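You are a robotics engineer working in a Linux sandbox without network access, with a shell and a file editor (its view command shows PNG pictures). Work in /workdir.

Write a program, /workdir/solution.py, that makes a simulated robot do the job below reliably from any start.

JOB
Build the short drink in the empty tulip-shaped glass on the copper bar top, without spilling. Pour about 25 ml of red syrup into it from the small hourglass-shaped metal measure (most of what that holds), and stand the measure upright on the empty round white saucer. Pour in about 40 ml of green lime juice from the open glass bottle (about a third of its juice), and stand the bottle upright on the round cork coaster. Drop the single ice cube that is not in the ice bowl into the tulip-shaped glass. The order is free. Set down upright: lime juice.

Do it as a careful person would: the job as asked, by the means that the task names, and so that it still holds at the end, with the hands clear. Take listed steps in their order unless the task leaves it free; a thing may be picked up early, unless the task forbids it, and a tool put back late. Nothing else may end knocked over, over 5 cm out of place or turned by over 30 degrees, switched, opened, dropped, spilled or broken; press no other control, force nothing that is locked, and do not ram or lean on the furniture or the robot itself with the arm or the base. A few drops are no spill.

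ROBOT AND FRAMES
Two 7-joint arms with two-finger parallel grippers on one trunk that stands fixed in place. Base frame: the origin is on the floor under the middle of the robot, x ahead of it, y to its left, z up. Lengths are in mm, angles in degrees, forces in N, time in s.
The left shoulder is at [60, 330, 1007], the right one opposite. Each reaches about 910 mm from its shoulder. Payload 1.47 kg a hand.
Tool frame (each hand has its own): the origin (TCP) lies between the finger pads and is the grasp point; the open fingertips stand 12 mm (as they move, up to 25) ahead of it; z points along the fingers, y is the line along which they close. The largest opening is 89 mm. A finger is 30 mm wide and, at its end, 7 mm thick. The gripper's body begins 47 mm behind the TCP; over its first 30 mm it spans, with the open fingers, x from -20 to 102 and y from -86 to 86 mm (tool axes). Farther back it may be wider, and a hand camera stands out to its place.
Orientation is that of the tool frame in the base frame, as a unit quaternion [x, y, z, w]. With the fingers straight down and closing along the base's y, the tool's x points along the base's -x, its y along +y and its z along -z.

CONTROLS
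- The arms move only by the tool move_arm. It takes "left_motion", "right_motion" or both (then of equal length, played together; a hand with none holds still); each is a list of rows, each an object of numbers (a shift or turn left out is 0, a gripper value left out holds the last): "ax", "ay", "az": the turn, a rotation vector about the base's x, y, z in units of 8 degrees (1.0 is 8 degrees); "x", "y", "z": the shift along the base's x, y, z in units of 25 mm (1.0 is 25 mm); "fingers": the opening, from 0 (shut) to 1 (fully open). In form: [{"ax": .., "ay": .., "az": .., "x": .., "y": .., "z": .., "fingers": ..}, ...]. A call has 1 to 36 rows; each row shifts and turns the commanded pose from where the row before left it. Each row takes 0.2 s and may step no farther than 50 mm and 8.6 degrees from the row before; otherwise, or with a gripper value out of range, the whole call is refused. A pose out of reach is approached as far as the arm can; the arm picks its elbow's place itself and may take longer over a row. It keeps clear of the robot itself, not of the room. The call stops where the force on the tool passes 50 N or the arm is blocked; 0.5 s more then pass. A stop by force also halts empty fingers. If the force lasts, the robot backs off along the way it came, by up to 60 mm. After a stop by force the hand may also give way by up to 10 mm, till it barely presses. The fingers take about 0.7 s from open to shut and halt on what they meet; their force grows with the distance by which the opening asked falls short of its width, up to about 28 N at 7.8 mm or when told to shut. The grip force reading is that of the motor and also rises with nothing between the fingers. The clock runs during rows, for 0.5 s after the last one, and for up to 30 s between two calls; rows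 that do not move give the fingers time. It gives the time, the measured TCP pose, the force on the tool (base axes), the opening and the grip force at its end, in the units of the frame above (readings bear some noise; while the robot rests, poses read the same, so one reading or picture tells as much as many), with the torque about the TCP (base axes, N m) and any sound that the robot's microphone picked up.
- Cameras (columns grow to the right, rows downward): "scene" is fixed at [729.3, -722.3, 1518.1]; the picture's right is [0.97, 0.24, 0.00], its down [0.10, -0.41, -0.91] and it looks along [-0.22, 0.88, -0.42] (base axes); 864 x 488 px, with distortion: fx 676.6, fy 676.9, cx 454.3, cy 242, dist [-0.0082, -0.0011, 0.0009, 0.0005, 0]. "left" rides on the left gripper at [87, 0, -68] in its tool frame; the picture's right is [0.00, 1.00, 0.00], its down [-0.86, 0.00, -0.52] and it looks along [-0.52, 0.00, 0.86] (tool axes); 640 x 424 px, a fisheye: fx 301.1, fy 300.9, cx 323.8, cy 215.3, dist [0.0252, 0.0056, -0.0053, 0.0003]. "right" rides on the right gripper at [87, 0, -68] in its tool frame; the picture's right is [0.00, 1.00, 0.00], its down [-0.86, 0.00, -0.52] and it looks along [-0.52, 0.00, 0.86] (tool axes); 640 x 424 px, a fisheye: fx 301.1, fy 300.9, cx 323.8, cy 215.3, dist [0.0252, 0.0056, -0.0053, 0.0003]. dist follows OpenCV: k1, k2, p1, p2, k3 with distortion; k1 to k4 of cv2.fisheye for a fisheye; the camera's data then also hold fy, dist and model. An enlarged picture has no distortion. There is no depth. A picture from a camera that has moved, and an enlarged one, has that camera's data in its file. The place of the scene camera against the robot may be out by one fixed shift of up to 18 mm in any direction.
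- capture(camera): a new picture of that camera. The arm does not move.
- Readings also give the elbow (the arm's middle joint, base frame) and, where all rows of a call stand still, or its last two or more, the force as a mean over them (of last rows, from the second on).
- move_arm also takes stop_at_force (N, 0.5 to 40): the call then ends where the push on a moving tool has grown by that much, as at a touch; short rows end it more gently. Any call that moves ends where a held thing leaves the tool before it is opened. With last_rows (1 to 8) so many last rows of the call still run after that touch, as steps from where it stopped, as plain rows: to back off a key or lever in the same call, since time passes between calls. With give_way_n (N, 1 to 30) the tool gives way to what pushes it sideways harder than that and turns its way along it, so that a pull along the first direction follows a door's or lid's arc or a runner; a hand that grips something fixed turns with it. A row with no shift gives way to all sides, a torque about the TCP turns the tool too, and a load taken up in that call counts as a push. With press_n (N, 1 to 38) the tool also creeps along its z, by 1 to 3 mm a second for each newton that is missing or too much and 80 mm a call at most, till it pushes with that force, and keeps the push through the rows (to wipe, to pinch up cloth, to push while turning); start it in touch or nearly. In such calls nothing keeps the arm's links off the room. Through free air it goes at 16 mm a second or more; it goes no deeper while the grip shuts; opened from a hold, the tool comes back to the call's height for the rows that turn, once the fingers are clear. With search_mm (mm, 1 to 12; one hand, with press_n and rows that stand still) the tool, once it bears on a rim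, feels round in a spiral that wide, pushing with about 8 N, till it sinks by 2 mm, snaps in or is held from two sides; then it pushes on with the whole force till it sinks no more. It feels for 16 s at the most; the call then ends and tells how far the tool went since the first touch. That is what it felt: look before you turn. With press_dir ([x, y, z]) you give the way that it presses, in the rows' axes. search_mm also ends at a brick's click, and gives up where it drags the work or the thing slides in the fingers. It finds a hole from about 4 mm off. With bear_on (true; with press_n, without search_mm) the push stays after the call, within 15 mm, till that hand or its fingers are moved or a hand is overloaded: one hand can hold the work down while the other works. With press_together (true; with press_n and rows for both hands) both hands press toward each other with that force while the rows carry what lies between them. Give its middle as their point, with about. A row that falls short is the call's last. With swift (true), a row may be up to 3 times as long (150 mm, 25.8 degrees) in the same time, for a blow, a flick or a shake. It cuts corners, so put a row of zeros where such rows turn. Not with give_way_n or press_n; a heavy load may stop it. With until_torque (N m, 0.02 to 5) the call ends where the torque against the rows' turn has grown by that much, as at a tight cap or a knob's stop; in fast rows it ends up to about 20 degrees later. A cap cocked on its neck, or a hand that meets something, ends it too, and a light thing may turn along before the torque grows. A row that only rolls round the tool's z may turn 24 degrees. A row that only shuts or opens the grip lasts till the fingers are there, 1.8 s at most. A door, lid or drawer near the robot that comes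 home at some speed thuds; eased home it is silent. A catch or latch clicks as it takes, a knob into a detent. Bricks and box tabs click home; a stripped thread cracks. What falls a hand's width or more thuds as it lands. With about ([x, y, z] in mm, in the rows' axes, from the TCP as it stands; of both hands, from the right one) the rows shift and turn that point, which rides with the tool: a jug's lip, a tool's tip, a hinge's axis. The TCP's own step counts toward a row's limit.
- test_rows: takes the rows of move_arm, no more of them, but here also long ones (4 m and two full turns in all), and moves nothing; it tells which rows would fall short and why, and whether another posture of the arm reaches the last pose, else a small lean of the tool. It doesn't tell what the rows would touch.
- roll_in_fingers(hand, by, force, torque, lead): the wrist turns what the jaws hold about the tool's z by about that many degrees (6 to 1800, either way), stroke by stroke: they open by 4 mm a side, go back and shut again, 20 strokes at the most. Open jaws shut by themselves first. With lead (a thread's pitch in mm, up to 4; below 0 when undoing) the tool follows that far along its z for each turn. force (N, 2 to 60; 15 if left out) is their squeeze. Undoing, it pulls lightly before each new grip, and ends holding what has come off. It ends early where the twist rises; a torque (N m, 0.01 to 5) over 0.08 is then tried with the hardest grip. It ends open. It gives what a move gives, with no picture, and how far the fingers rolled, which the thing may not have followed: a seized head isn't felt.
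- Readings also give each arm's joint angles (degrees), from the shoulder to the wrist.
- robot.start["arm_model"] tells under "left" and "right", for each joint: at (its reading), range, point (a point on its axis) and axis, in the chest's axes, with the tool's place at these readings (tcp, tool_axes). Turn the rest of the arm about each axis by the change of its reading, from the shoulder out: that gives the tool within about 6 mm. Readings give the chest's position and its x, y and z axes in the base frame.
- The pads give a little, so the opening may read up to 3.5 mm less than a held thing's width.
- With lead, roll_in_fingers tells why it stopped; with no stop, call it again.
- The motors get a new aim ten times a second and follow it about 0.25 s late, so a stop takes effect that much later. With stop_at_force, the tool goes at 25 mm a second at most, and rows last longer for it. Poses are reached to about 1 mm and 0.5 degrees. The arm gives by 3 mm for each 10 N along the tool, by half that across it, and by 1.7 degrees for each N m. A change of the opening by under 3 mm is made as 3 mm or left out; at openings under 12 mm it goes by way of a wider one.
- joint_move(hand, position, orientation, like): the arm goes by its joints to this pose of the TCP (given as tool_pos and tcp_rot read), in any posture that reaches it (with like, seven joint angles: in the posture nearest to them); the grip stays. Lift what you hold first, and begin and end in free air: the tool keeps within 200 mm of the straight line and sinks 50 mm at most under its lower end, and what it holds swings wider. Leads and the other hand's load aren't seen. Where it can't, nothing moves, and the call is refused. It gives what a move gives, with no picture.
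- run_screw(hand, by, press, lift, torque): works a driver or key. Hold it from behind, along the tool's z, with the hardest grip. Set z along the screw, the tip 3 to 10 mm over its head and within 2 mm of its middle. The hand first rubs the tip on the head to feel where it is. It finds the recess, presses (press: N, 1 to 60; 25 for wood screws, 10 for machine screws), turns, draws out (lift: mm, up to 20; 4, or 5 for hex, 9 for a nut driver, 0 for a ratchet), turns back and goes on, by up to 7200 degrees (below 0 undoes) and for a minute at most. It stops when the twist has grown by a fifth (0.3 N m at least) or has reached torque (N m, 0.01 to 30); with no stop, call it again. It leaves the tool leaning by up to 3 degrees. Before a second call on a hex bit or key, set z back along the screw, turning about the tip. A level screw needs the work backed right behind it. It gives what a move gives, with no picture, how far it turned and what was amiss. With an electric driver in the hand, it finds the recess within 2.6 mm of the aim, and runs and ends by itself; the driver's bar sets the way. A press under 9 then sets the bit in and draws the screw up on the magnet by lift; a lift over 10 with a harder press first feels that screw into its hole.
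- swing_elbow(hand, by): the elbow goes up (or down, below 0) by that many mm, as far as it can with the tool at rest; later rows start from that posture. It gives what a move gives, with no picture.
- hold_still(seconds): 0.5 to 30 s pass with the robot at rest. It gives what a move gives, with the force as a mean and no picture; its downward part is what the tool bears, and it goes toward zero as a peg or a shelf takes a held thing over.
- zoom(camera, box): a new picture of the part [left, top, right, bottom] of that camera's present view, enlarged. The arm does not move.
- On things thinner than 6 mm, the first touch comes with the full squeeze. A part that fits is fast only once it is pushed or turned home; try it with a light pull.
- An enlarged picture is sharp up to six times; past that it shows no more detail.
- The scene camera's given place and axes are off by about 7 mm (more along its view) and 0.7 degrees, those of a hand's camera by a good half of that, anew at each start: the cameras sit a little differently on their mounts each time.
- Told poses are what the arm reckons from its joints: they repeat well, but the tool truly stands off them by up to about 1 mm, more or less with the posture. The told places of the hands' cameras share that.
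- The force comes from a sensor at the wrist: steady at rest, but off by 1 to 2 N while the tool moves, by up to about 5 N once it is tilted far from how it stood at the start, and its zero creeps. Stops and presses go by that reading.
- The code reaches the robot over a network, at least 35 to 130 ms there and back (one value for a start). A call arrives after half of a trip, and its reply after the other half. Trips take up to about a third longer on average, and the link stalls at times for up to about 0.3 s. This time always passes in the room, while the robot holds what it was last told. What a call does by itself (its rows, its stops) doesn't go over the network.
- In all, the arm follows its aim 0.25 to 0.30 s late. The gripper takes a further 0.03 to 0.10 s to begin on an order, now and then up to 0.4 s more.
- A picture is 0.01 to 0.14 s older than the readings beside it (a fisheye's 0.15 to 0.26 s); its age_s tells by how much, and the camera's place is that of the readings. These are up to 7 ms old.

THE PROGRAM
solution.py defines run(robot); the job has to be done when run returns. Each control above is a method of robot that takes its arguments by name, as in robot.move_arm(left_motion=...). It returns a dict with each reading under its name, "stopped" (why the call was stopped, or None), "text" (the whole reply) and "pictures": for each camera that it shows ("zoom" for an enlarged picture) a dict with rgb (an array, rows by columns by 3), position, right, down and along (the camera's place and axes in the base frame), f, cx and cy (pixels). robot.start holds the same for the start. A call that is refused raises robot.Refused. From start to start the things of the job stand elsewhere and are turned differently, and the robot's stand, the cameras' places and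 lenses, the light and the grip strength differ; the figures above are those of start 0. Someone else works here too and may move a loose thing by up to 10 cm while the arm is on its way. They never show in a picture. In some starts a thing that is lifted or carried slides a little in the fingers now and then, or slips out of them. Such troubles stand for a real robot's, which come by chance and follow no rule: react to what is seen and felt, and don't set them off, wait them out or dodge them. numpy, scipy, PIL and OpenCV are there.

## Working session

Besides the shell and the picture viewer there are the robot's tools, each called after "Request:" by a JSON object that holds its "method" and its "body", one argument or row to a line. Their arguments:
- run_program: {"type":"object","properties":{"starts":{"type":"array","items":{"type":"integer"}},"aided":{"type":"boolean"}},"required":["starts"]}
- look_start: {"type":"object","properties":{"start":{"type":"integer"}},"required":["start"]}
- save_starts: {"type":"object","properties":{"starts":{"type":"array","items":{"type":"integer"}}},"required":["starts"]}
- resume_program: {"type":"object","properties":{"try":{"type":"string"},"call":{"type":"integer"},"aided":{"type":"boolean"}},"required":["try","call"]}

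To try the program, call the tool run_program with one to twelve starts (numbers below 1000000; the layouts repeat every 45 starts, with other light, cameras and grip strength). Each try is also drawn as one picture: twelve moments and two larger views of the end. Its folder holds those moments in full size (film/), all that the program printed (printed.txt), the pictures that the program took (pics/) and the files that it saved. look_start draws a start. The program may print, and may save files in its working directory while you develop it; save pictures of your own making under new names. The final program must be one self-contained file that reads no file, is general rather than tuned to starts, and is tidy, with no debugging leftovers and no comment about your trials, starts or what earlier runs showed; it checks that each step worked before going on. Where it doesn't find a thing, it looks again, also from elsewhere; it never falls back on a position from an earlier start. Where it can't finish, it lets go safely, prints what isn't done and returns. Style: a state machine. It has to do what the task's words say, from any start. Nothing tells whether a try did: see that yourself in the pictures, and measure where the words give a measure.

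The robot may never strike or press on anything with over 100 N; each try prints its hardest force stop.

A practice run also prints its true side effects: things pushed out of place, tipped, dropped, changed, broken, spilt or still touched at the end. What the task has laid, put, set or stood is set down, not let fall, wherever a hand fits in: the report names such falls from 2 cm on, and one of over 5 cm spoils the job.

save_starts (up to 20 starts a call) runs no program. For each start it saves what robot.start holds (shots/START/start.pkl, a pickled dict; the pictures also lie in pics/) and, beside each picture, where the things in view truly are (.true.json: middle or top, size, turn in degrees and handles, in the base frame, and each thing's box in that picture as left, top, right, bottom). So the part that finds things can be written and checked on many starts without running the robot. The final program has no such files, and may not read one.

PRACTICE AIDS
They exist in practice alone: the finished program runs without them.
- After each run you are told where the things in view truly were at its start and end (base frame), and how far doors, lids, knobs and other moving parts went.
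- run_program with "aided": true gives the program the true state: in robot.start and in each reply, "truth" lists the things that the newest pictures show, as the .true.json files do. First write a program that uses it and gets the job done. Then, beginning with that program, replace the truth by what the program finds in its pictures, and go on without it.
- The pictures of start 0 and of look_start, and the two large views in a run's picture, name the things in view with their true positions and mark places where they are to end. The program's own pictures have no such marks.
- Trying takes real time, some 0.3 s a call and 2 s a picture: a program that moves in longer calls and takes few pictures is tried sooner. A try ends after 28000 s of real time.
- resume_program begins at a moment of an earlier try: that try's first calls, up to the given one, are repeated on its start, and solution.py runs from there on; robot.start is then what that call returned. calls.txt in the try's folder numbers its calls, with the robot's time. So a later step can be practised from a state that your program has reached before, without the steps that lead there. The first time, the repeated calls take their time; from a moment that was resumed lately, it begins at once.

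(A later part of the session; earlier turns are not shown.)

View /workdir/view/a.png

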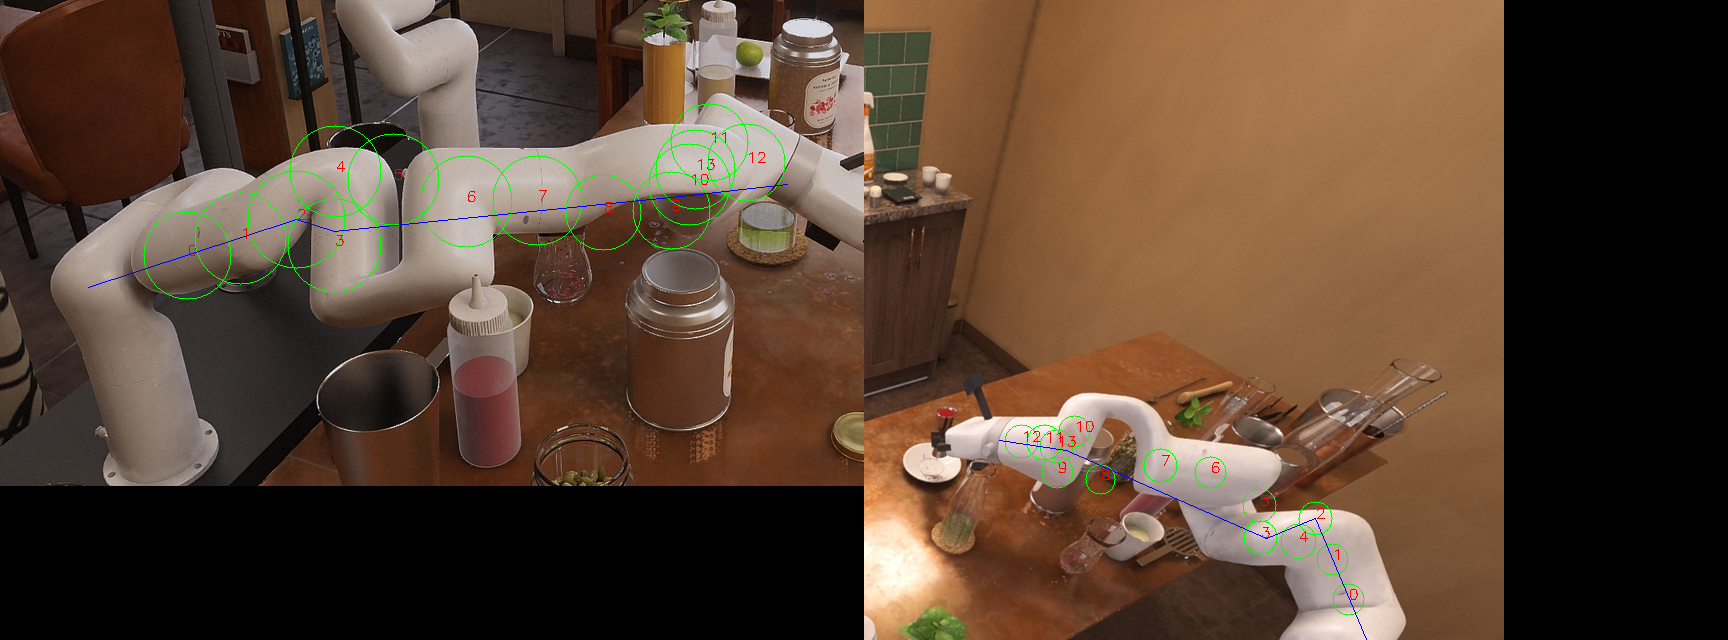

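```bash
cd /workdir; ls; wc -l parts/* dev/*.py; cat parts/a_head.py parts/b_things.py
```

```text
dev
parts
pics
runs
shots
solution.py
start0
view
   77 parts/a_head.py
  124 parts/b_things.py
  194 parts/c_arm.py
  353 parts/d_plan.py
  156 parts/e_rig.py
   37 dev/base.py
    8 dev/build.py
   34 dev/cam.py
    8 dev/crop.py
   13 dev/draw.py
   15 dev/env.py
   38 dev/hull.py
   12 dev/ikfit.py
   38 dev/kin.py
   26 dev/lay.py
   15 dev/lay2.py
   13 dev/mont.py
   22 dev/nullfit.py
   20 dev/nullfit2.py
   23 dev/offplan.py
   17 dev/p.py
   10 dev/shots.py
   23 dev/static.py
   69 dev/x_common.py
   13 dev/x_e1.py
   22 dev/x_e2.py
   18 dev/x_e3.py
   37 dev/x_exp.py
   39 dev/x_null.py
   98 dev/x_pour.py
    6 dev/x_resume1.py
   29 dev/x_shoot.py
 1607 total
"""Builds a short drink: syrup from the measure, lime juice from the bottle, one ice cube.

The hand cameras survey the bar top, a sampling planner picks the arm, the grasp and the way
for each step, and the free hand watches the level in the glass while the other one pours.
Lengths are in mm, volumes in ml, angles in degrees (joint angles in radians).
"""
import heapq
import itertools
from dataclasses import dataclass, replace
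from functools import cached_property

import cv2
import numpy as np
from scipy import ndimage, optimize
from scipy.spatial import cKDTree
from scipy.spatial.transform import Rotation

HANDS = ("left", "right")
OTHER = dict(zip(HANDS, HANDS[::-1]))
TABLE = 940.0                       # height of the bar top
TABLE_FRONT = 310.0                 # nothing of the bar lies nearer to the robot
UP = np.array([0.0, 0.0, 1.0])
MAX_OPENING = 89.0


class Trouble(Exception):
    """A step did not work out."""


# ---------------------------------------------------------------- geometry

def unit(v):
    return v / np.linalg.norm(v, axis=-1, keepdims=True)


def heading(yaw, pitch=0.0):
    """Unit vectors with this compass direction that point `pitch` below the level."""
    a, p = np.broadcast_arrays(np.radians(yaw), np.radians(pitch))
    return np.stack([np.cos(a) * np.cos(p), np.sin(a) * np.cos(p), -np.sin(p)], -1)


def bearing(v):
    return np.degrees(np.arctan2(v[..., 1], v[..., 0]))


def wrap(angle):
    return (angle + 180.0) % 360.0 - 180.0


def tool_axes(yaw, pitch):
    """Tool orientation: fingers along the heading, closing level, camera on top."""
    z, x = heading(yaw, pitch), heading(yaw, np.asarray(pitch) - 90.0)
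    return np.stack([x, np.cross(z, x), z], -1)


def turn(rotvec):
    """Rotation matrices of rotation vectors given in degrees."""
    rotvec = np.asarray(rotvec, float)
    flat = Rotation.from_rotvec(rotvec.reshape(-1, 3), degrees=True).as_matrix()
    return flat.reshape(rotvec.shape + (3,))


def turn_between(start, end):
    """Rotation vectors (degrees, base axes) that take one orientation to the other."""
    m = end @ np.swapaxes(start, -1, -2)
    return Rotation.from_matrix(m.reshape(-1, 3, 3)).as_rotvec(degrees=True).reshape(m.shape[:-1])


def apply(matrix, v):
    return (matrix @ v[..., None])[..., 0]


def on_table(xy, height=0.0):
    xy = np.asarray(xy, float)
    return np.concatenate([xy, np.zeros(xy.shape[:-1] + (1,)) + TABLE + height], -1)


# ---------------------------------------------------------------- the things of the job

@dataclass(frozen=True)
class Shape:
    """A thing that is round about its upright axis; profiles are (height, radius) pairs."""
    outside: tuple
    inside: tuple = ()

    @property
    def height(self):
        return self.outside[-1][0]

    @property
    def radius(self):
        return max(r for _, r in self.outside)

    @property
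    def rim(self):
        return self.outside[-1][1]

    def radius_at(self, z):
        return np.interp(z, *np.transpose(self.outside))

    def bore_at(self, z):
        return np.interp(z, *np.transpose(self.inside))

    def _slices(self):
        edges = np.linspace(self.inside[0][0], self.height, 401)
        z = (edges[1:] + edges[:-1]) / 2
        return edges, z, self.bore_at(z), edges[1] - edges[0]

    def volume_at(self, level):
        edges, _, r, dz = self._slices()
        return np.interp(level, edges, np.r_[0, np.cumsum(np.pi * r * r * dz)]) / 1000

    def level_of(self, volume):
        edges = self._slices()[0]
        return np.interp(volume, self.volume_at(edges), edges)

    def holds(self, tilt):
        """What stays inside at this tilt."""
        _, z, r, dz = self._slices()
        slope = np.tan(np.radians(np.clip(tilt, 0.01, 89.99)))
        dry = np.clip((self.inside[-1][1] - (self.height - z) / slope) / r, -1, 1)
        return float(np.sum(r * r * (np.arccos(dry) - dry * np.sqrt(1 - dry * dry))) * dz / 1000)

    def tilt_for(self, volume):
        """The tilt at which this much stays inside."""
        tilts = np.arange(90.0, -0.1, -0.25)
        return float(np.interp(volume, [self.holds(t) for t in tilts], tilts))

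    def skin(self, spacing, around):
        """Points on the outside, from the middle of the foot, with the axis as z."""
        z = np.linspace(0, self.height, int(np.ceil(self.height / spacing)) + 1)[:, None, None]
        rings = self.radius_at(z) * heading(np.arange(around) * 360.0 / around) + z * UP
        return np.r_[np.zeros((1, 3)), rings.reshape(-1, 3)]

    @cached_property
    def _distances(self):
        out, z = np.meshgrid(np.arange(200.0), np.arange(300.0), indexing="ij")
        free = (z > self.height) | (out > self.radius_at(z))
        cavity = (z > self.inside[0][0]) & (out < self.bore_at(z) - 0.5) if self.inside else False
        return [ndimage.distance_transform_edt(mask).astype(np.float32) for mask in (free, free | cavity)]

    def distance(self, foot, points, hollow=False):
        """How far points are from this thing, as a solid or as a vessel, with its foot at that place."""
        out = np.hypot(points[..., 0] - foot[0], points[..., 1] - foot[1])
        return self._distances[hollow][np.minimum(out + 0.5, 199).astype(np.int32),
                                       np.clip(points[..., 2] - foot[2] + 0.5, 0, 299).astype(np.int32)]


SHAPES = {
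    "glass": Shape(((0, 23), (6, 24), (12, 30), (22, 34), (40, 31.5), (68, 25), (86, 27), (110, 35)),
                   ((8, 20), (13, 28), (22, 32), (40, 29.5), (68, 23), (86, 25), (110, 33.3))),
    "measure": Shape(((0, 19.5), (31, 9), (34, 9), (88, 22)), ((35, 8.2), (88, 21.2))),
    "bottle": Shape(((0, 35.5), (79, 35.5), (148, 22.5), (155, 25), (169, 25)),
                    ((5, 33.3), (79, 33.3), (148, 20.3), (155, 22), (169, 22))),
    "cube": Shape(((0, 17), (25, 17))),
    "coaster": Shape(((0, 50), (6, 50))),
    "saucer": Shape(((0, 35), (20, 75)), ((6, 31), (20, 72))),
}


@dataclass(frozen=True)
class Grip:
    """A way to hold a thing. Pairs are ranges that the planner draws from."""
    lowest: tuple       # height on the thing of the lower edge of the pads
    pitch: tuple        # how far the fingers point below the level
    ahead: tuple        # how far the thing's axis lies ahead of the TCP
    opening: tuple      # of the fingers on their way in
    width: float        # of the thing between the pads
    suits: bool         # whether the thing's task can be done in this hold, or it can only be moved


@dataclass(frozen=True)
class Pour:
    """What is poured from a vessel, and how."""
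    amount: float
    most_tilt: float
    sides: dict         # ways that it may be tipped, from the heading of the fingers, with their costs
    lip_path: tuple     # (tilt, how far the lip is then short of the middle of the glass) pairs


@dataclass(frozen=True)
class Task:
    """Where a thing is to go, and how it can be held."""
    stand: str
    stand_heights: tuple    # range for the height of its foot, over that of the stand, when it is let go
    stand_slack: float      # how far from the middle of the stand it may be put
    grips: tuple


POURS = {
    "measure": Pour(25.0, 72.0, {0.0: 0.0, -25.0: 0.5, 25.0: 0.5, -50.0: 1.5, 50.0: 1.5, -90.0: 3.0, 90.0: 3.0},
                    ((0, 0), (25, -3), (40, 0), (62, 8))),
    "bottle": Pour(40.0, 94.0, {-90.0: 0.0, 90.0: 0.0}, ((0, 10), (90, 10))),
}
TASKS = {
    "cube": Task("glass", (88.0, 112.0), 0.0, (Grip((8, 8), (45, 90), (10, 14), (46, 64), 26.0, True),)),
    "measure": Task("saucer", (6.0, 6.0), 4.0, (Grip((18.5, 18.5), (22, 40), (5, 12), (40, 66), 27.0, True),
                                                Grip((66, 66), (5, 90), (4, 12), (58, 72), 44.0, False))),
    "bottle": Task("coaster", (6.0, 6.0), 8.0, (Grip((38, 48), (9, 25), (4, 9), (89, 89), 71.0, True),
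                                                Grip((132, 132), (0, 90), (4, 11), (66, 80), 50.0, False))),
}
```

```bash
cd /workdir; cat parts/c_arm.py
```

```text
# ---------------------------------------------------------------- the arms and the room they need

def fingertip(opening):
    """How far the fingertips stand ahead of the TCP."""
    return np.interp(opening, [22, 44, 71, 89], [25, 24, 19, 12])


def hand_balls(opening):
    """Centres (tool frame) and radii of balls that cover the hand at these openings."""
    half, tip = np.asarray(opening, float) / 2, fingertip(opening)
    out, back = np.interp(opening, [0, 44, 89], [46, 64, 78]), np.interp(opening, [0, 44, 89], [-44, -51, -70])
    balls = [(94, 0, -83, 20), (60, 0, -106, 12), (0, 0, -160, 44), (-42, 0, -94, 17), (-42, 0, -108, 17)]
    for side in (-1, 1):
        balls += [(x, side * (half + y), tip - z, r) for x in (-9, 9) for y, z, r in ((5, 5, 6), (7, 21, 8))]
        balls += [(0, side * (half + 13), tip - 45, 14), (0, side * (half + 12 + out) / 2, (tip - 45 + back) / 2, 13),
                  (0, side * out, back, 11), (0, side * 22, -90, 31), (0, side * 14, -125, 36)]
        balls += [(x, side * y, -61, 15) for x in (-10, 10) for y in (13, 39)]
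    centres = np.stack([np.stack(np.broadcast_arrays(x, y, z, half)[:3], -1) for x, y, z, _ in balls], -2)
    return centres.astype(float), np.array([ball[3] for ball in balls], float)


class Arm:
    """Kinematics of one arm, for many postures at once."""

    TURN_LENGTH = 200.0     # mm of error that a radian of error counts for
    LINK_RADII = np.array([50, 50, 50, 50, 50, 48, 46, 46, 40, 42, 42, 43, 43, 43], float)

    def __init__(self, model, chest, rng):
        self.rng = rng
        self.rest = np.radians(model["at"])
        self.low, self.high = np.radians(model["range"]).T
        self.high[5] = min(self.high[5], np.radians(155.0))     # short of folding the hand onto the forearm
        self.points = np.array(model["point"]) + chest
        self.axes = unit(np.array(model["axis"]))
        self.cross = np.cross(np.eye(3), self.axes[:, None])
        self.tcp = np.array(model["tcp"]) + chest
        self.tool = Rotation.from_matrix(np.array(model["tool_axes"]).T).as_matrix()
        self.shoulder = self.points[0]
        seeds = rng.uniform(self.low + 0.2, self.high - 0.2, (150000, 7))
        points, _, _, tool = self.forward(seeds)
        usable = (points[:, 3, 2] > self.shoulder[2] - 20) & (points[:, 6, 2] > TABLE) & (points[:, 6, 0] > 50)
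        self.seeds = seeds[usable]
        self.seed_index = cKDTree(self._pose_key(points[usable, 6], tool[usable]))

    @staticmethod
    def _pose_key(flange, tool):
        return np.c_[flange - 97.0 * tool[:, :, 2], 150.0 * tool[:, :, 2], 60.0 * tool[:, :, 0]]

    def forward(self, q):
        """Joint points, joint axes, tool place and tool orientation."""
        angle = (q - self.rest)[..., None, None]
        turns = np.eye(3) + np.sin(angle) * self.cross + (1 - np.cos(angle)) * (self.cross @ self.cross)
        points, axes = np.empty((2,) + q.shape + (3,))
        rot = turns[..., 0, :, :]
        points[..., 0, :], axes[..., 0, :] = self.points[0], self.axes[0]
        for i in range(1, 7):
            points[..., i, :] = points[..., i - 1, :] + rot @ (self.points[i] - self.points[i - 1])
            axes[..., i, :] = rot @ self.axes[i]
            rot = rot @ turns[..., i, :, :]
        return points, axes, points[..., 6, :] + rot @ (self.tcp - self.points[6]), rot @ self.tool

    def step(self, q, place, rot, damping):
        """The least joint step toward a tool pose, and the error before it."""
        points, axes, tcp, tool = self.forward(q)
        twist = np.cross(np.swapaxes(tool, -1, -2), np.swapaxes(rot, -1, -2)).sum(-2) / 2
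        sine = np.linalg.norm(twist, axis=-1, keepdims=True)
        angle = np.arctan2(sine, ((tool * rot).sum((-1, -2))[..., None] - 1) / 2)
        error = np.concatenate([place - tcp, self.TURN_LENGTH * twist * angle / np.maximum(sine, 1e-9)], -1)
        jac = np.concatenate([np.cross(axes, tcp[..., None, :] - points), self.TURN_LENGTH * axes], -1)
        gram = np.swapaxes(jac, -1, -2) @ jac + damping ** 2 * np.eye(6)
        return (jac @ np.linalg.solve(gram, error[..., None]))[..., 0], np.linalg.norm(error, axis=-1)

    def swung(self, q, by):
        """The postures with the elbow swung a little, by so many degrees of joint travel, the tool at rest."""
        points, axes, tcp, _ = self.forward(q)
        jac = np.concatenate([np.cross(axes, tcp[..., None, :] - points), self.TURN_LENGTH * axes], -1)
        return q + np.radians(by) * np.linalg.svd(jac)[0][..., 6]

    @staticmethod
    def cramp(q):
        """A cost for postures that are folded so far that joint moves are loath to take them."""
        return np.maximum(np.degrees(q[..., 3]) - 150.0, 0) / 4.0 + np.maximum(-np.degrees(q[..., 1]) - 78.0, 0) / 4.0

    def solve(self, place, rot, q=None):
        """Postures for tool poses, near q or else drawn by chance, and which of them are good."""
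        if q is None:
            near = self.seed_index.query(self._pose_key(place - 150.0 * rot[:, :, 2], rot), k=12)[1]
            q = self.seeds[near[np.arange(len(near)), self.rng.integers(0, 12, len(near))]]
        for damping in [40.0] * 4 + [12.0] * 4 + [3.0] * 5:
            dq, error = self.step(q, place, rot, damping)
            dq *= np.minimum(1, 0.6 / np.maximum(np.abs(dq).max(-1, keepdims=True), 1e-9))
            q = np.clip(q + dq, self.low + 0.15, self.high - 0.15)
        return q, error < 0.5

    def follow(self, q, places, rots):
        """The postures along tool paths, and the strain of each: 1 at a limit or a singular spot."""
        postures, strain = [], np.zeros(len(q))
        for i in range(places.shape[1]):
            before, errors = q, []
            for damping in (6.0, 3.0, 2.0):
                dq, error = self.step(q, places[:, i], rots[:, i], damping)
                q = q + np.clip(dq, -0.6, 0.6)
                errors.append(error)
            haste = np.abs(q - before).max(-1) * self.TURN_LENGTH / (errors[0] + 3.0)
            play = np.minimum(q - self.low, self.high - q).min(-1)
            strain = np.max([strain, haste / 6.0, errors[-1] / 3.0, np.exp((0.1 - play) / 0.15)], 0)
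            postures.append(q)
        return np.stack(postures, 1), strain

    def body(self, q, opening):
        """Centres of the balls that cover the links and the hand, their radii, and the tool pose."""
        points, axes, tcp, tool = self.forward(q)
        shoulder, upper, elbow, wrist, flange = (points[..., i, :] for i in (1, 2, 3, 4, 6))
        aside = unit(np.cross(upper - shoulder, elbow - upper))
        fore = axes[..., 4, :] * np.sign(self.axes[4] @ (self.points[4] - self.points[3]))
        back = -tool[..., 2]
        across = unit(np.cross(back, flange - wrist))
        links = [(shoulder + upper) / 2, (shoulder + 3 * upper) / 4, upper, elbow - 15 * aside, elbow + 65 * aside,
                 (elbow + wrist - 230 * fore) / 2 + 40 * aside, wrist - 220 * fore, wrist - 150 * fore,
                 wrist - 75 * fore + 35 * across, wrist + 35 * across, wrist - 30 * across,
                 flange + 95 * back, flange + 50 * back, (flange + 95 * back + wrist) / 2]
        hand, radii = hand_balls(opening)
        centres = np.concatenate([np.stack(links, -2), tcp[..., None, :] + hand @ np.swapaxes(tool, -1, -2)], -2)
        return centres, np.r_[self.LINK_RADII, radii], tcp, tool

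    def outline(self, q):
        """A few large balls (x, y, z, radius) that cover the arm in these postures."""
        centres, radii, tcp, tool = self.body(q, MAX_OPENING)
        hand = (tcp - 45 * tool[..., 2])[..., None, :]
        centres = np.concatenate([centres[..., :17, :], hand], -2)
        sizes = np.broadcast_to(np.r_[radii[:17], 85.0], centres.shape[:-1])
        return np.concatenate([centres, sizes[..., None]], -1)


@dataclass(frozen=True)
class Room:
    """What stands in the way of an arm."""
    field: np.ndarray           # distances to the clutter, on a grid
    things: dict                # the things of the job: where their feet are
    cube_yaw: float = 0.0
    other: np.ndarray = None    # the outline of the other arm

    CELL, FAR = 4.0, 110.0
    LOW, HIGH = np.array([200.0, -800.0, TABLE]), np.array([1120.0, 820.0, TABLE + 340])
    GRID = [np.arange(low, high, 4.0, dtype=np.float32) for low, high in zip(LOW, HIGH)]

    @classmethod
    def field_of(cls, heights):
        """Distances to a height map that is laid on the grid."""
        field = np.full([len(axis) for axis in cls.GRID], cls.FAR, np.float32)
        for top in np.arange(10.0, heights.max() + 10, 10.0):
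            aside = cv2.distanceTransform((heights <= top - 10).astype(np.uint8), cv2.DIST_L2, 5) * cls.CELL
            above = np.maximum(cls.GRID[2] - TABLE - top, 0).astype(np.float32)
            np.minimum(field, np.sqrt(np.minimum(aside, cls.FAR)[..., None] ** 2 + above ** 2), out=field)
        return field

    def without(self, *names):
        return replace(self, things={name: foot for name, foot in self.things.items() if name not in names})

    def distance(self, points):
        nearest = np.full(points.shape[:-1], self.FAR, np.float32)
        low = (points[..., 2] < TABLE + 300) & (points[..., 0] > self.LOW[0])
        points = points[low].astype(np.float32)
        index = np.clip(((points - self.LOW) / self.CELL + 0.5).astype(np.int32), 0, np.array(self.field.shape) - 1)
        found = self.field[tuple(index.T)]
        for name, foot in self.things.items():
            found = np.minimum(found, SHAPES[name].distance(foot, points))
        nearest[low] = found
        return nearest

    def spare(self, arm, q, opening, load=None):
        """The least spare room of each posture; `load` are held points in the tool frame."""
        centres, radii, tcp, tool = arm.body(q, opening)
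        link = np.arange(len(radii)) < len(arm.LINK_RADII)
        x, y, z = np.moveaxis(centres, -1, 0)
        spare = self.distance(centres) - radii - np.where(link, 8.0, 4.0)
        table = np.hypot(np.maximum(TABLE_FRONT - x, 0), np.maximum(z - TABLE, 0)) - radii
        spare = np.minimum(spare, np.where(link, table - 8.0, 6.0 * (table - 2.0))).min(-1)
        outer, x, y, z = np.arange(6, 19), x[..., :19], y[..., :19], z[..., :19]
        post = np.minimum(np.hypot(x, y) - 70.0, z - 800.0) - radii[:19]
        stands = np.sqrt((x - 60.0) ** 2 + (np.abs(y) - 330.0) ** 2 + np.maximum(z - 1060.0, 0) ** 2) - 120.0 - radii[:19]
        fold = np.linalg.norm(centres[..., outer[2:], None, :] - centres[..., None, :2, :], axis=-1)
        spare = np.min([spare, post.min(-1), stands[..., outer].min(-1),
                        (fold - radii[outer[2:], None] - 65.0).min((-1, -2))], 0)
        if load is not None:
            spare = np.minimum(spare, self.distance(tcp[..., None, :] + load @ np.swapaxes(tool, -1, -2)).min(-1) - 3.0)
        if self.other is not None:
            mine, theirs = arm.outline(q), self.other.reshape(-1, 4)
            squared = (mine[..., :3] ** 2).sum(-1)[..., None] + (theirs[:, :3] ** 2).sum(-1) - 2 * mine[..., :3] @ theirs[:, :3].T
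            apart = (np.sqrt(np.maximum(squared, 0)) - theirs[:, 3]).min(-1) - mine[..., 3]
            spare = np.minimum(spare, apart.min(-1) - 25.0)
        return spare
```

```bash
cd /workdir; cat parts/d_plan.py
```

```text
# ---------------------------------------------------------------- planning

LIP_GAP = 9.0           # room kept between the rim of the glass and what is above it
HOVER = 25.0            # height over the support at which carrying starts and ends
MOVE_COST, POUR_COST = 8.0, 2.0
SHARES = np.linspace(0, 1, 9)[:, None, None]


class Batch(dict):
    """Candidate plans: equally long arrays by name, with the posture "q" and the "cost" so far."""

    def __len__(self):
        return len(self["cost"])

    @classmethod
    def join(cls, batches):
        batches = [batch for batch in batches if len(batch)]
        if not batches:
            return cls(cost=np.zeros(0))
        return cls({name: np.concatenate([batch[name] for batch in batches]) for name in batches[0]})

    def take(self, index):
        return Batch({name: values[index] for name, values in self.items()})

    def best(self, count=1):
        return self.take(np.argsort(self["cost"])[:count])

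    def draw(self, count, rng):
        """So many candidates drawn from these, the cheap ones more often."""
        weights = np.exp((self["cost"].min() - self["cost"]) / 1.5)
        return self.take(rng.choice(len(self), count, p=weights / weights.sum()))


def pose_path(keys, counts):
    """Tool paths through key poses (place, orientation), with so many steps from each to the next."""
    places, rots = [], []
    for (p0, r0), (p1, r1), count in zip(keys, keys[1:], counts):
        s = np.linspace(0, 1, count + 1)[1:, None]
        places.append(p0[:, None] + s * (p1 - p0)[:, None])
        rots.append(turn(s * turn_between(r0, r1)[:, None]) @ r0[:, None])
    return np.concatenate(places, 1), np.concatenate(rots, 1)


def upright_pose(plans, foot, yaw):
    """The tool pose that has the held vessel upright with its foot there."""
    rot = tool_axes(yaw, plans["pitch"])
    return foot - apply(rot, plans["foot"]), rot


def held_points(plans, points):
    """Points of the held vessel, in the tool frame."""
    return plans["foot"][:, None] + points @ tool_axes(0.0, plans["pitch"])


def carry_keys(plans, name):
    """Key poses of a carry: the start, over the start, half way, over the end, the end."""
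    feet, yaws = np.moveaxis(plans[name + "_feet"], 1, 0), plans[name + "_yaws"].T
    return [upright_pose(plans, foot, yaw) for foot, yaw in zip(feet, yaws)]


def pour_poses(plans, vessel, glass, tilts):
    """Tool poses that tip the vessel about its lip, which stays as low over the glass as it can."""
    shape = SHAPES[vessel]
    upright = tool_axes(plans["pour_yaw"], plans["pitch"])
    toward = heading(plans["pour_yaw"] + plans["pour_side"])
    lip = plans["foot"] + apply(np.swapaxes(upright, 1, 2), shape.height * UP + shape.rim * toward)
    (hand, radii), skin = hand_balls(plans["width"]), held_points(plans, shape.skin(14.0, 8))
    points = np.concatenate([hand, skin], 1) - lip[:, None]
    radii = np.r_[radii, np.zeros(skin.shape[1])] + LIP_GAP
    grid = np.arange(0.0, 106.0, 7.0)

    def tipped(angles):
        return turn(np.asarray(angles)[:, None] * np.cross(UP, toward)[:, None]) @ upright[:, None]

    def short(angles):
        return np.interp(angles, *np.transpose(POURS[vessel].lip_path))[:, None] * toward[:, None]

    spots = points[:, None] @ np.swapaxes(tipped(grid), 2, 3) - short(grid)[:, :, None]
    beside = np.maximum(np.hypot(spots[..., 0], spots[..., 1]) - SHAPES["glass"].rim, 0)
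    over = np.where(beside < radii, np.sqrt(np.maximum(radii ** 2 - beside ** 2, 0)) - spots[..., 2], 0).max(-1)
    over = np.maximum(over, -spots[..., hand.shape[1]:, 2].min(-1) - 30.0)
    over = np.maximum.accumulate(over[:, ::-1], 1)[:, ::-1]
    weights = np.array([np.interp(tilts, grid, row) for row in np.eye(len(grid))])
    lips = glass + SHAPES["glass"].height * UP - short(tilts) + (over @ weights)[..., None] * UP
    rots = tipped(tilts)
    return lips - apply(rots, lip[:, None]), rots


class Planner:
    """Tries many ways to do a step with one arm and keeps those that get through."""

    def __init__(self, arm, room, effort=1.0, hint=None):
        self.arm, self.rng, self.room, self.effort, self.hint = arm, arm.rng, room, effort, hint

    def count(self, usual):
        return int(usual * self.effort)

    def choose(self, plans, name, drawn, scatter=0.0):
        """Records drawn choices; a third of the candidates stay near the choice of an earlier plan."""
        if self.hint is not None and name in self.hint:
            near = len(drawn) // 3
            noise = self.rng.normal(0, 1, drawn[:near].shape).T * np.linspace(0, 1, near)
            drawn[:near] = self.hint[name][0] + noise.T * scatter
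        plans[name] = drawn
        return drawn

    def postures(self, plans, place, rot, room, q=None):
        """Gives each candidate a free posture for its tool pose, near q if given; drops those without one."""
        near = np.linalg.norm(place - 247.0 * rot[:, :, 2] - self.arm.shoulder, axis=1) < 730.0
        plans = plans.take(near)
        if not len(plans):
            return plans
        seeds = None if q is None else np.tile(q, (len(plans), 1))
        plans["q"], found = self.arm.solve(place[near], rot[near], seeds)
        plans = plans.take(found)
        return plans.take(room.spare(self.arm, plans["q"], plans["opening"]) > 0)

    def trace(self, q, places, rots, opening, room, load):
        """The postures at the ends of tool paths, and the cost of each path: infinite if it is barred."""
        alive, q = np.arange(len(q)), q.copy()
        spare, strain = np.full(len(q), np.inf), np.zeros(len(q))
        for i in range(0, places.shape[1], 3):
            if not len(alive):
                break
            postures, effort = self.arm.follow(q[alive], places[alive, i:i + 3], rots[alive, i:i + 3])
            free = room.spare(self.arm, postures, opening[alive, None], None if load is None else load[alive, None])
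            q[alive], strain[alive] = postures[:, -1], np.maximum(strain[alive], effort)
            spare[alive] = np.minimum(spare[alive], free.min(1))
            alive = alive[(spare[alive] > 0) & (strain[alive] < 1)]
        cost = np.full(len(q), np.inf)
        cost[alive] = 3.0 * np.exp(-spare[alive] / 10.0) + 2.0 * strain[alive] ** 2
        return q, cost

    def along(self, plans, places, rots, opening, room, load=None, keep=None):
        """Moves the candidates along their tool paths; drops those that do not get through.

        With `keep`, so many of the best are tried again with the elbow a little off to either side.
        """
        q, cost = self.trace(plans["q"], places, rots, opening, room, load)
        kept = np.argsort(plans["cost"] + cost)[:np.isfinite(cost).sum()][:keep]
        if keep and len(kept):
            for by in (-3.0, 3.0):
                twin, again = self.trace(self.arm.swung(plans["q"][kept], by), places[kept], rots[kept], opening[kept],
                                         room, None if load is None else load[kept])
                drift = np.linalg.norm(twin - q[kept], axis=1)
                cost[kept] += np.where(np.isfinite(again), 3.0 * np.clip(drift - 0.1, 0, 0.6), 2.5)
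        return Batch(plans, q=q, cost=plans["cost"] + cost).take(kept)

    def hand_gaps(self, plans, name, opening, yaw, way):
        """The least room that the hand leaves a thing, whose foot is at the origin, along straight ways."""
        place, rot = upright_pose(plans, np.zeros(3), yaw)
        hand, radii = hand_balls(opening)
        spots = place[:, None] + hand @ np.swapaxes(rot, 1, 2) + way[..., None, :]
        return (SHAPES[name].distance(np.zeros(3), spots, hollow=name == "glass") - radii).min((0, 2)) - 3.0

    def grasps(self, name, for_task):
        """Ways to take hold of a thing and to lift it."""
        return Batch.join([self.grasps_with(name, grip) for grip in TASKS[name].grips if grip.suits or not for_task])

    def grasps_with(self, name, grip):
        count, foot, room = self.count(4000), self.room.things[name], self.room.without(name)
        lowest, pitch, ahead, opening, slope = (self.rng.uniform(*span, count) for span in
                                                (grip.lowest, grip.pitch, grip.ahead, grip.opening, (0, 90)))
        up = tool_axes(0.0, pitch)[:, 2]
        height = lowest + np.minimum(15.0 / (up[:, 0] + 1e-6), (fingertip(grip.width) - ahead) / (1e-6 - up[:, 2]))
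        yaw = bearing(foot - self.arm.shoulder) + self.rng.uniform(-1, 1, count) * (105.0 + 0.8 * pitch)
        if name == "cube":
            yaw = self.room.cube_yaw + 90.0 * np.round((yaw - self.room.cube_yaw) / 90.0)
            slope = np.maximum(slope, 50.0)
        plans = Batch(cost=(ahead - grip.ahead[0]) / 12.0 + (0.0 if grip.suits else 1.0), pitch=pitch, opening=opening,
                      width=np.full(count, grip.width), foot=ahead[:, None] * UP - height[:, None] * up, grasp_yaw=yaw,
                      way_in=-(70.0 + 0.3 * slope)[:, None] * heading(yaw, slope))
        gap = self.hand_gaps(plans, name, opening, yaw, SHARES * plans["way_in"])
        plans["cost"] += 1.5 * np.exp(-gap / 3.0)
        plans = plans.take(gap > 0)
        plans = self.postures(plans, *upright_pose(plans, foot, plans["grasp_yaw"]), room)
        if not len(plans):
            return plans
        plans["grasp_q"] = plans["q"]
        place, rot = upright_pose(plans, foot, plans["grasp_yaw"])
        path = pose_path([(place, rot), (place + plans["way_in"], rot)], [6])
        plans = self.along(plans, *path, plans["opening"], room, keep=600)
        plans["ready_q"], plans["q"] = plans["q"], plans["grasp_q"]
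        plans["cost"] += self.arm.cramp(plans["ready_q"])
        return self.lifts(plans, name)

    def approaches(self, plans, name, q):
        """Checks a planned grasp, and the lift after it, from the posture that the arm really has."""
        place, rot = upright_pose(plans, self.room.things[name], plans["grasp_yaw"])
        path = pose_path([(place + plans["way_in"], rot), (place, rot)], [6])
        plans = Batch(plans, q=np.tile(q, (len(plans), 1)), cost=np.zeros(len(plans)))
        return self.lifts(self.along(plans, *path, plans["opening"], self.room.without(name)), name)

    def lifts(self, plans, name):
        plans["at"], plans["yaw"] = np.tile(self.room.things[name] + HOVER * UP, (len(plans), 1)), plans["grasp_yaw"]
        place, rot = upright_pose(plans, plans["at"], plans["yaw"])
        return self.along(plans, place[:, None], rot[:, None], plans["width"], self.room.without(name))

    def carry(self, plans, step, name, end, end_yaw):
        """Adds a way to carry the thing upright: up, across and down to the foot place `end`."""
        count, start, start_yaw = len(plans), plans["at"], plans["yaw"]
        level = self.choose(plans, step + "_level", self.rng.choice([0.0, 135.0, 195.0, 230.0], count), 15.0)
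        pulls = self.choose(plans, step + "_pulls", self.rng.choice([0.0, 0.0, 0.0, 30.0, 70.0, 140.0], (count, 2)), 10.0)
        veers = self.choose(plans, step + "_veers", self.rng.normal(0, 25, (count, 2)), 8.0)
        ends = np.stack([start, end], 1)
        vias = ends + pulls[..., None] * heading(bearing(self.arm.shoulder - ends) + veers)
        vias[..., 2] = np.maximum(level + TABLE, ends[..., 2].max(1))[:, None]
        plans[step + "_feet"] = np.stack([start, vias[:, 0], vias.mean(1), vias[:, 1], end], 1)
        plans[step + "_yaws"] = start_yaw[:, None] + (end_yaw - start_yaw)[:, None] * [0.0, 0.0, 0.5, 1.0, 1.0]
        plans["at"], plans["yaw"] = end, end_yaw
        plans["cost"] += np.abs(pulls).sum(1) / 500.0 + np.abs(end_yaw - start_yaw) / 200.0 + level / 1000.0
        load = held_points(plans, SHAPES[name].skin(30.0, 8))
        return self.along(plans, *pose_path(carry_keys(plans, step), [6, 9, 9, 6]), plans["width"],
                          self.room.without(name), load, keep=100)

    def pours(self, plans, name):
        """Adds ways to bring the held vessel to the glass, tip it and right it again."""
        if not len(plans):
            return plans
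        count, glass = self.count(700), self.room.things["glass"]
        plans = plans.draw(count, self.rng)
        yaw = self.choose(plans, "pour_yaw", bearing(glass - self.arm.shoulder) + self.rng.uniform(-80, 80, count), 8.0)
        plans["pour_yaw"] = plans["yaw"] + wrap(yaw - plans["yaw"])
        sides = POURS[name].sides
        plans["cost"] += [sides[side] for side in self.choose(plans, "pour_side", self.rng.choice(list(sides), count))]
        place, rot = pour_poses(plans, name, glass, [0.0])
        plans = self.carry(plans, "pour", name, place[:, 0] + apply(rot[:, 0], plans["foot"]), plans["pour_yaw"])
        return self.tips(plans, name)

    def tips(self, plans, name):
        if not len(plans):
            return plans
        plans["pour_q"] = plans["q"]
        path = pour_poses(plans, name, self.room.things["glass"], np.linspace(0, POURS[name].most_tilt, 13)[1:])
        load = held_points(plans, SHAPES[name].skin(30.0, 8))
        plans = self.along(plans, *path, plans["width"], self.room.without(name, "glass"), load, keep=100)
        plans["q"] = plans["pour_q"]
        return plans

    def set_downs(self, plans, name, spot=None):
        """Adds ways to carry the thing to its stand, or else to a spot, and to draw the hand back there."""
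        if not len(plans):
            return plans
        count, task = self.count(1500), TASKS[name]
        plans = plans.draw(count, self.rng)
        middle = self.room.things[task.stand] if spot is None else spot
        outward = bearing(middle - self.arm.shoulder)
        swing = self.rng.uniform(-1, 1, count) * self.rng.choice([12.0, 40.0, 110.0], count)
        yaw = plans["yaw"] + wrap(self.choose(plans, "stand_yaw", outward + swing, 6.0) - plans["yaw"])
        slope = np.clip(self.choose(plans, "out_slope", self.rng.uniform(0, 90, count), 8.0), 0, 90)
        short = self.choose(plans, "short", self.rng.choice([0.0, task.stand_slack], count)) * (spot is None)
        height = self.rng.uniform(*task.stand_heights, count) * (spot is None)
        plans["stand_yaw"], plans["stand_at"] = yaw, middle - short[:, None] * heading(outward) + height[:, None] * UP
        if name == "cube" and spot is None:
            plans["way_out"], plans["release"] = np.tile(60.0 * UP, (count, 1)), plans["width"] + 8.0
            gap = self.hand_gaps(plans, task.stand, plans["release"], yaw, height[:, None] * UP + SHARES * plans["way_out"])
            plans["cost"] += (height - task.stand_heights[0]) / 8.0
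        else:
            plans["way_out"], plans["release"] = -(70.0 + 0.3 * slope)[:, None] * heading(yaw, slope), plans["opening"]
            gap = self.hand_gaps(plans, name, plans["release"], yaw, SHARES * plans["way_out"])
        plans["cost"] += short / 5.0 + 1.5 * np.exp(-gap / 3.0)
        place, rot = upright_pose(plans, plans["stand_at"], yaw)
        room = self.room.without(name, task.stand) if spot is None else self.room.without(name)
        hand, radii = hand_balls(plans["release"])
        fits = (room.distance(place[:, None] + hand @ np.swapaxes(rot, 1, 2)) - radii).min(1) > 4.0
        near = np.linalg.norm(place - 247.0 * rot[:, :, 2] - self.arm.shoulder, axis=1) < 724.0
        plans = plans.take((gap > 0) & fits & near)
        if not len(plans):
            return plans
        over = plans["stand_at"].copy()
        over[:, 2] = np.maximum(over[:, 2] + HOVER, middle[2] + SHAPES[task.stand].height * (spot is None) + 16.0)
        plans = self.carry(plans, "stand", name, over, plans["stand_yaw"])
        if not len(plans):
            return plans
        place, rot = upright_pose(plans, plans["stand_at"], plans["stand_yaw"])
        path = pose_path([(place + HOVER * UP, rot), (place, rot), (place + plans["way_out"], rot)], [2, 4])
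        return self.along(plans, *path, plans["release"], room, keep=40)


def parking_spots(room, count):
    """Free spots on the bar top, well apart, where a thing can be stood for a while."""
    places = np.array(list(room.things.values()))
    low, high = places.min(0), places.max(0)
    grid = on_table(np.stack(np.meshgrid(np.arange(low[0], min(high[0], 790.0), 10.0),
                                         np.arange(low[1] - 40.0, high[1] + 40.0, 10.0)), -1).reshape(-1, 2))
    fixed = room.without(*TASKS)
    free = np.min([fixed.distance(grid + height * UP) for height in (4.0, 18.0, 80.0)], 0)
    merit = np.minimum(fixed.distance(grid + 70.0 * UP), 105.0) - np.abs(grid[:, 0] - 560.0) / 10.0
    merit[free < 55.0] = -np.inf
    spots = []
    while len(spots) < count and np.isfinite(merit.max()):
        spots.append(grid[np.argmax(merit)])
        merit[np.linalg.norm(grid - spots[-1], axis=1) < 90.0] = -np.inf
    return spots


@dataclass
class Move:
    """One hold of a thing: taken up, perhaps poured from, and let go at its stand or at a spot."""
    name: str
    pours: bool
    spot: np.ndarray = None
    hand: str = None
    plan: Batch = None


def plan_moves(arms, room, parked, to_pour, to_stand, effort=1.0, budget=70):
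    """The cheapest series of moves that does what is left (lazy best-first search); None if there is none."""
    spots, known, order = parking_spots(room, 6), {}, itertools.count()

    def work_out(move, places):
        options = []
        for hand in HANDS:
            planner = Planner(arms[hand], replace(room, things=places, other=parked[OTHER[hand]]), effort)
            key = (hand, move.name, move.pours, *(tuple(foot) for foot in places.values()))
            if key not in known:
                known[key] = planner.grasps(move.name, move.pours)
                known[key] = planner.pours(known[key], move.name) if move.pours else known[key]
            plans = planner.set_downs(known[key], move.name, move.spot)
            if len(plans):
                options.append((plans["cost"].min(), hand, plans.best()))
        cost, move.hand, move.plan = min(options, default=(None, None, None))
        return cost

    def estimate(paid, pours, stands):
        return paid + 1.5 * (MOVE_COST * len(stands) + POUR_COST * len(pours))

    queue = [(0.0, next(order), 0.0, [], room.things, set(to_pour), set(to_stand))]
    while queue and budget > 0:
        _, _, paid, moves, places, pours, stands = heapq.heappop(queue)
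        if moves and moves[-1].plan is None:
            move, budget = moves[-1], budget - 1
            cost = work_out(move, places)
            if cost is not None:
                places = {**places, move.name: move.plan["stand_at"][0]}
                pours = pours - {move.name} if move.pours else pours
                stands = stands - {move.name} if move.spot is None else stands
                paid += cost + MOVE_COST - 4.0
                heapq.heappush(queue, (estimate(paid, pours, stands), next(order), paid, moves, places, pours, stands))
            continue
        if not stands:
            return moves
        for name in (name for name in TASKS if name in stands):
            held = sum(move.name == name for move in moves)
            others = [foot for other, foot in places.items() if other != name]
            free = [spot for spot in spots if held < 2 and np.linalg.norm(spot - others, axis=1).min() > 110.0]
            options = [(0.0, Move(name, name in pours))]
            for rank, spot in enumerate(free):
                options += [(MOVE_COST + rank + (not pour), Move(name, pour, spot)) for pour in {False, name in pours}]
            for extra, move in options:
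                heapq.heappush(queue, (estimate(paid, pours, stands) + extra, next(order), paid,
                                       moves + [move], places, pours, stands))
    return None
```

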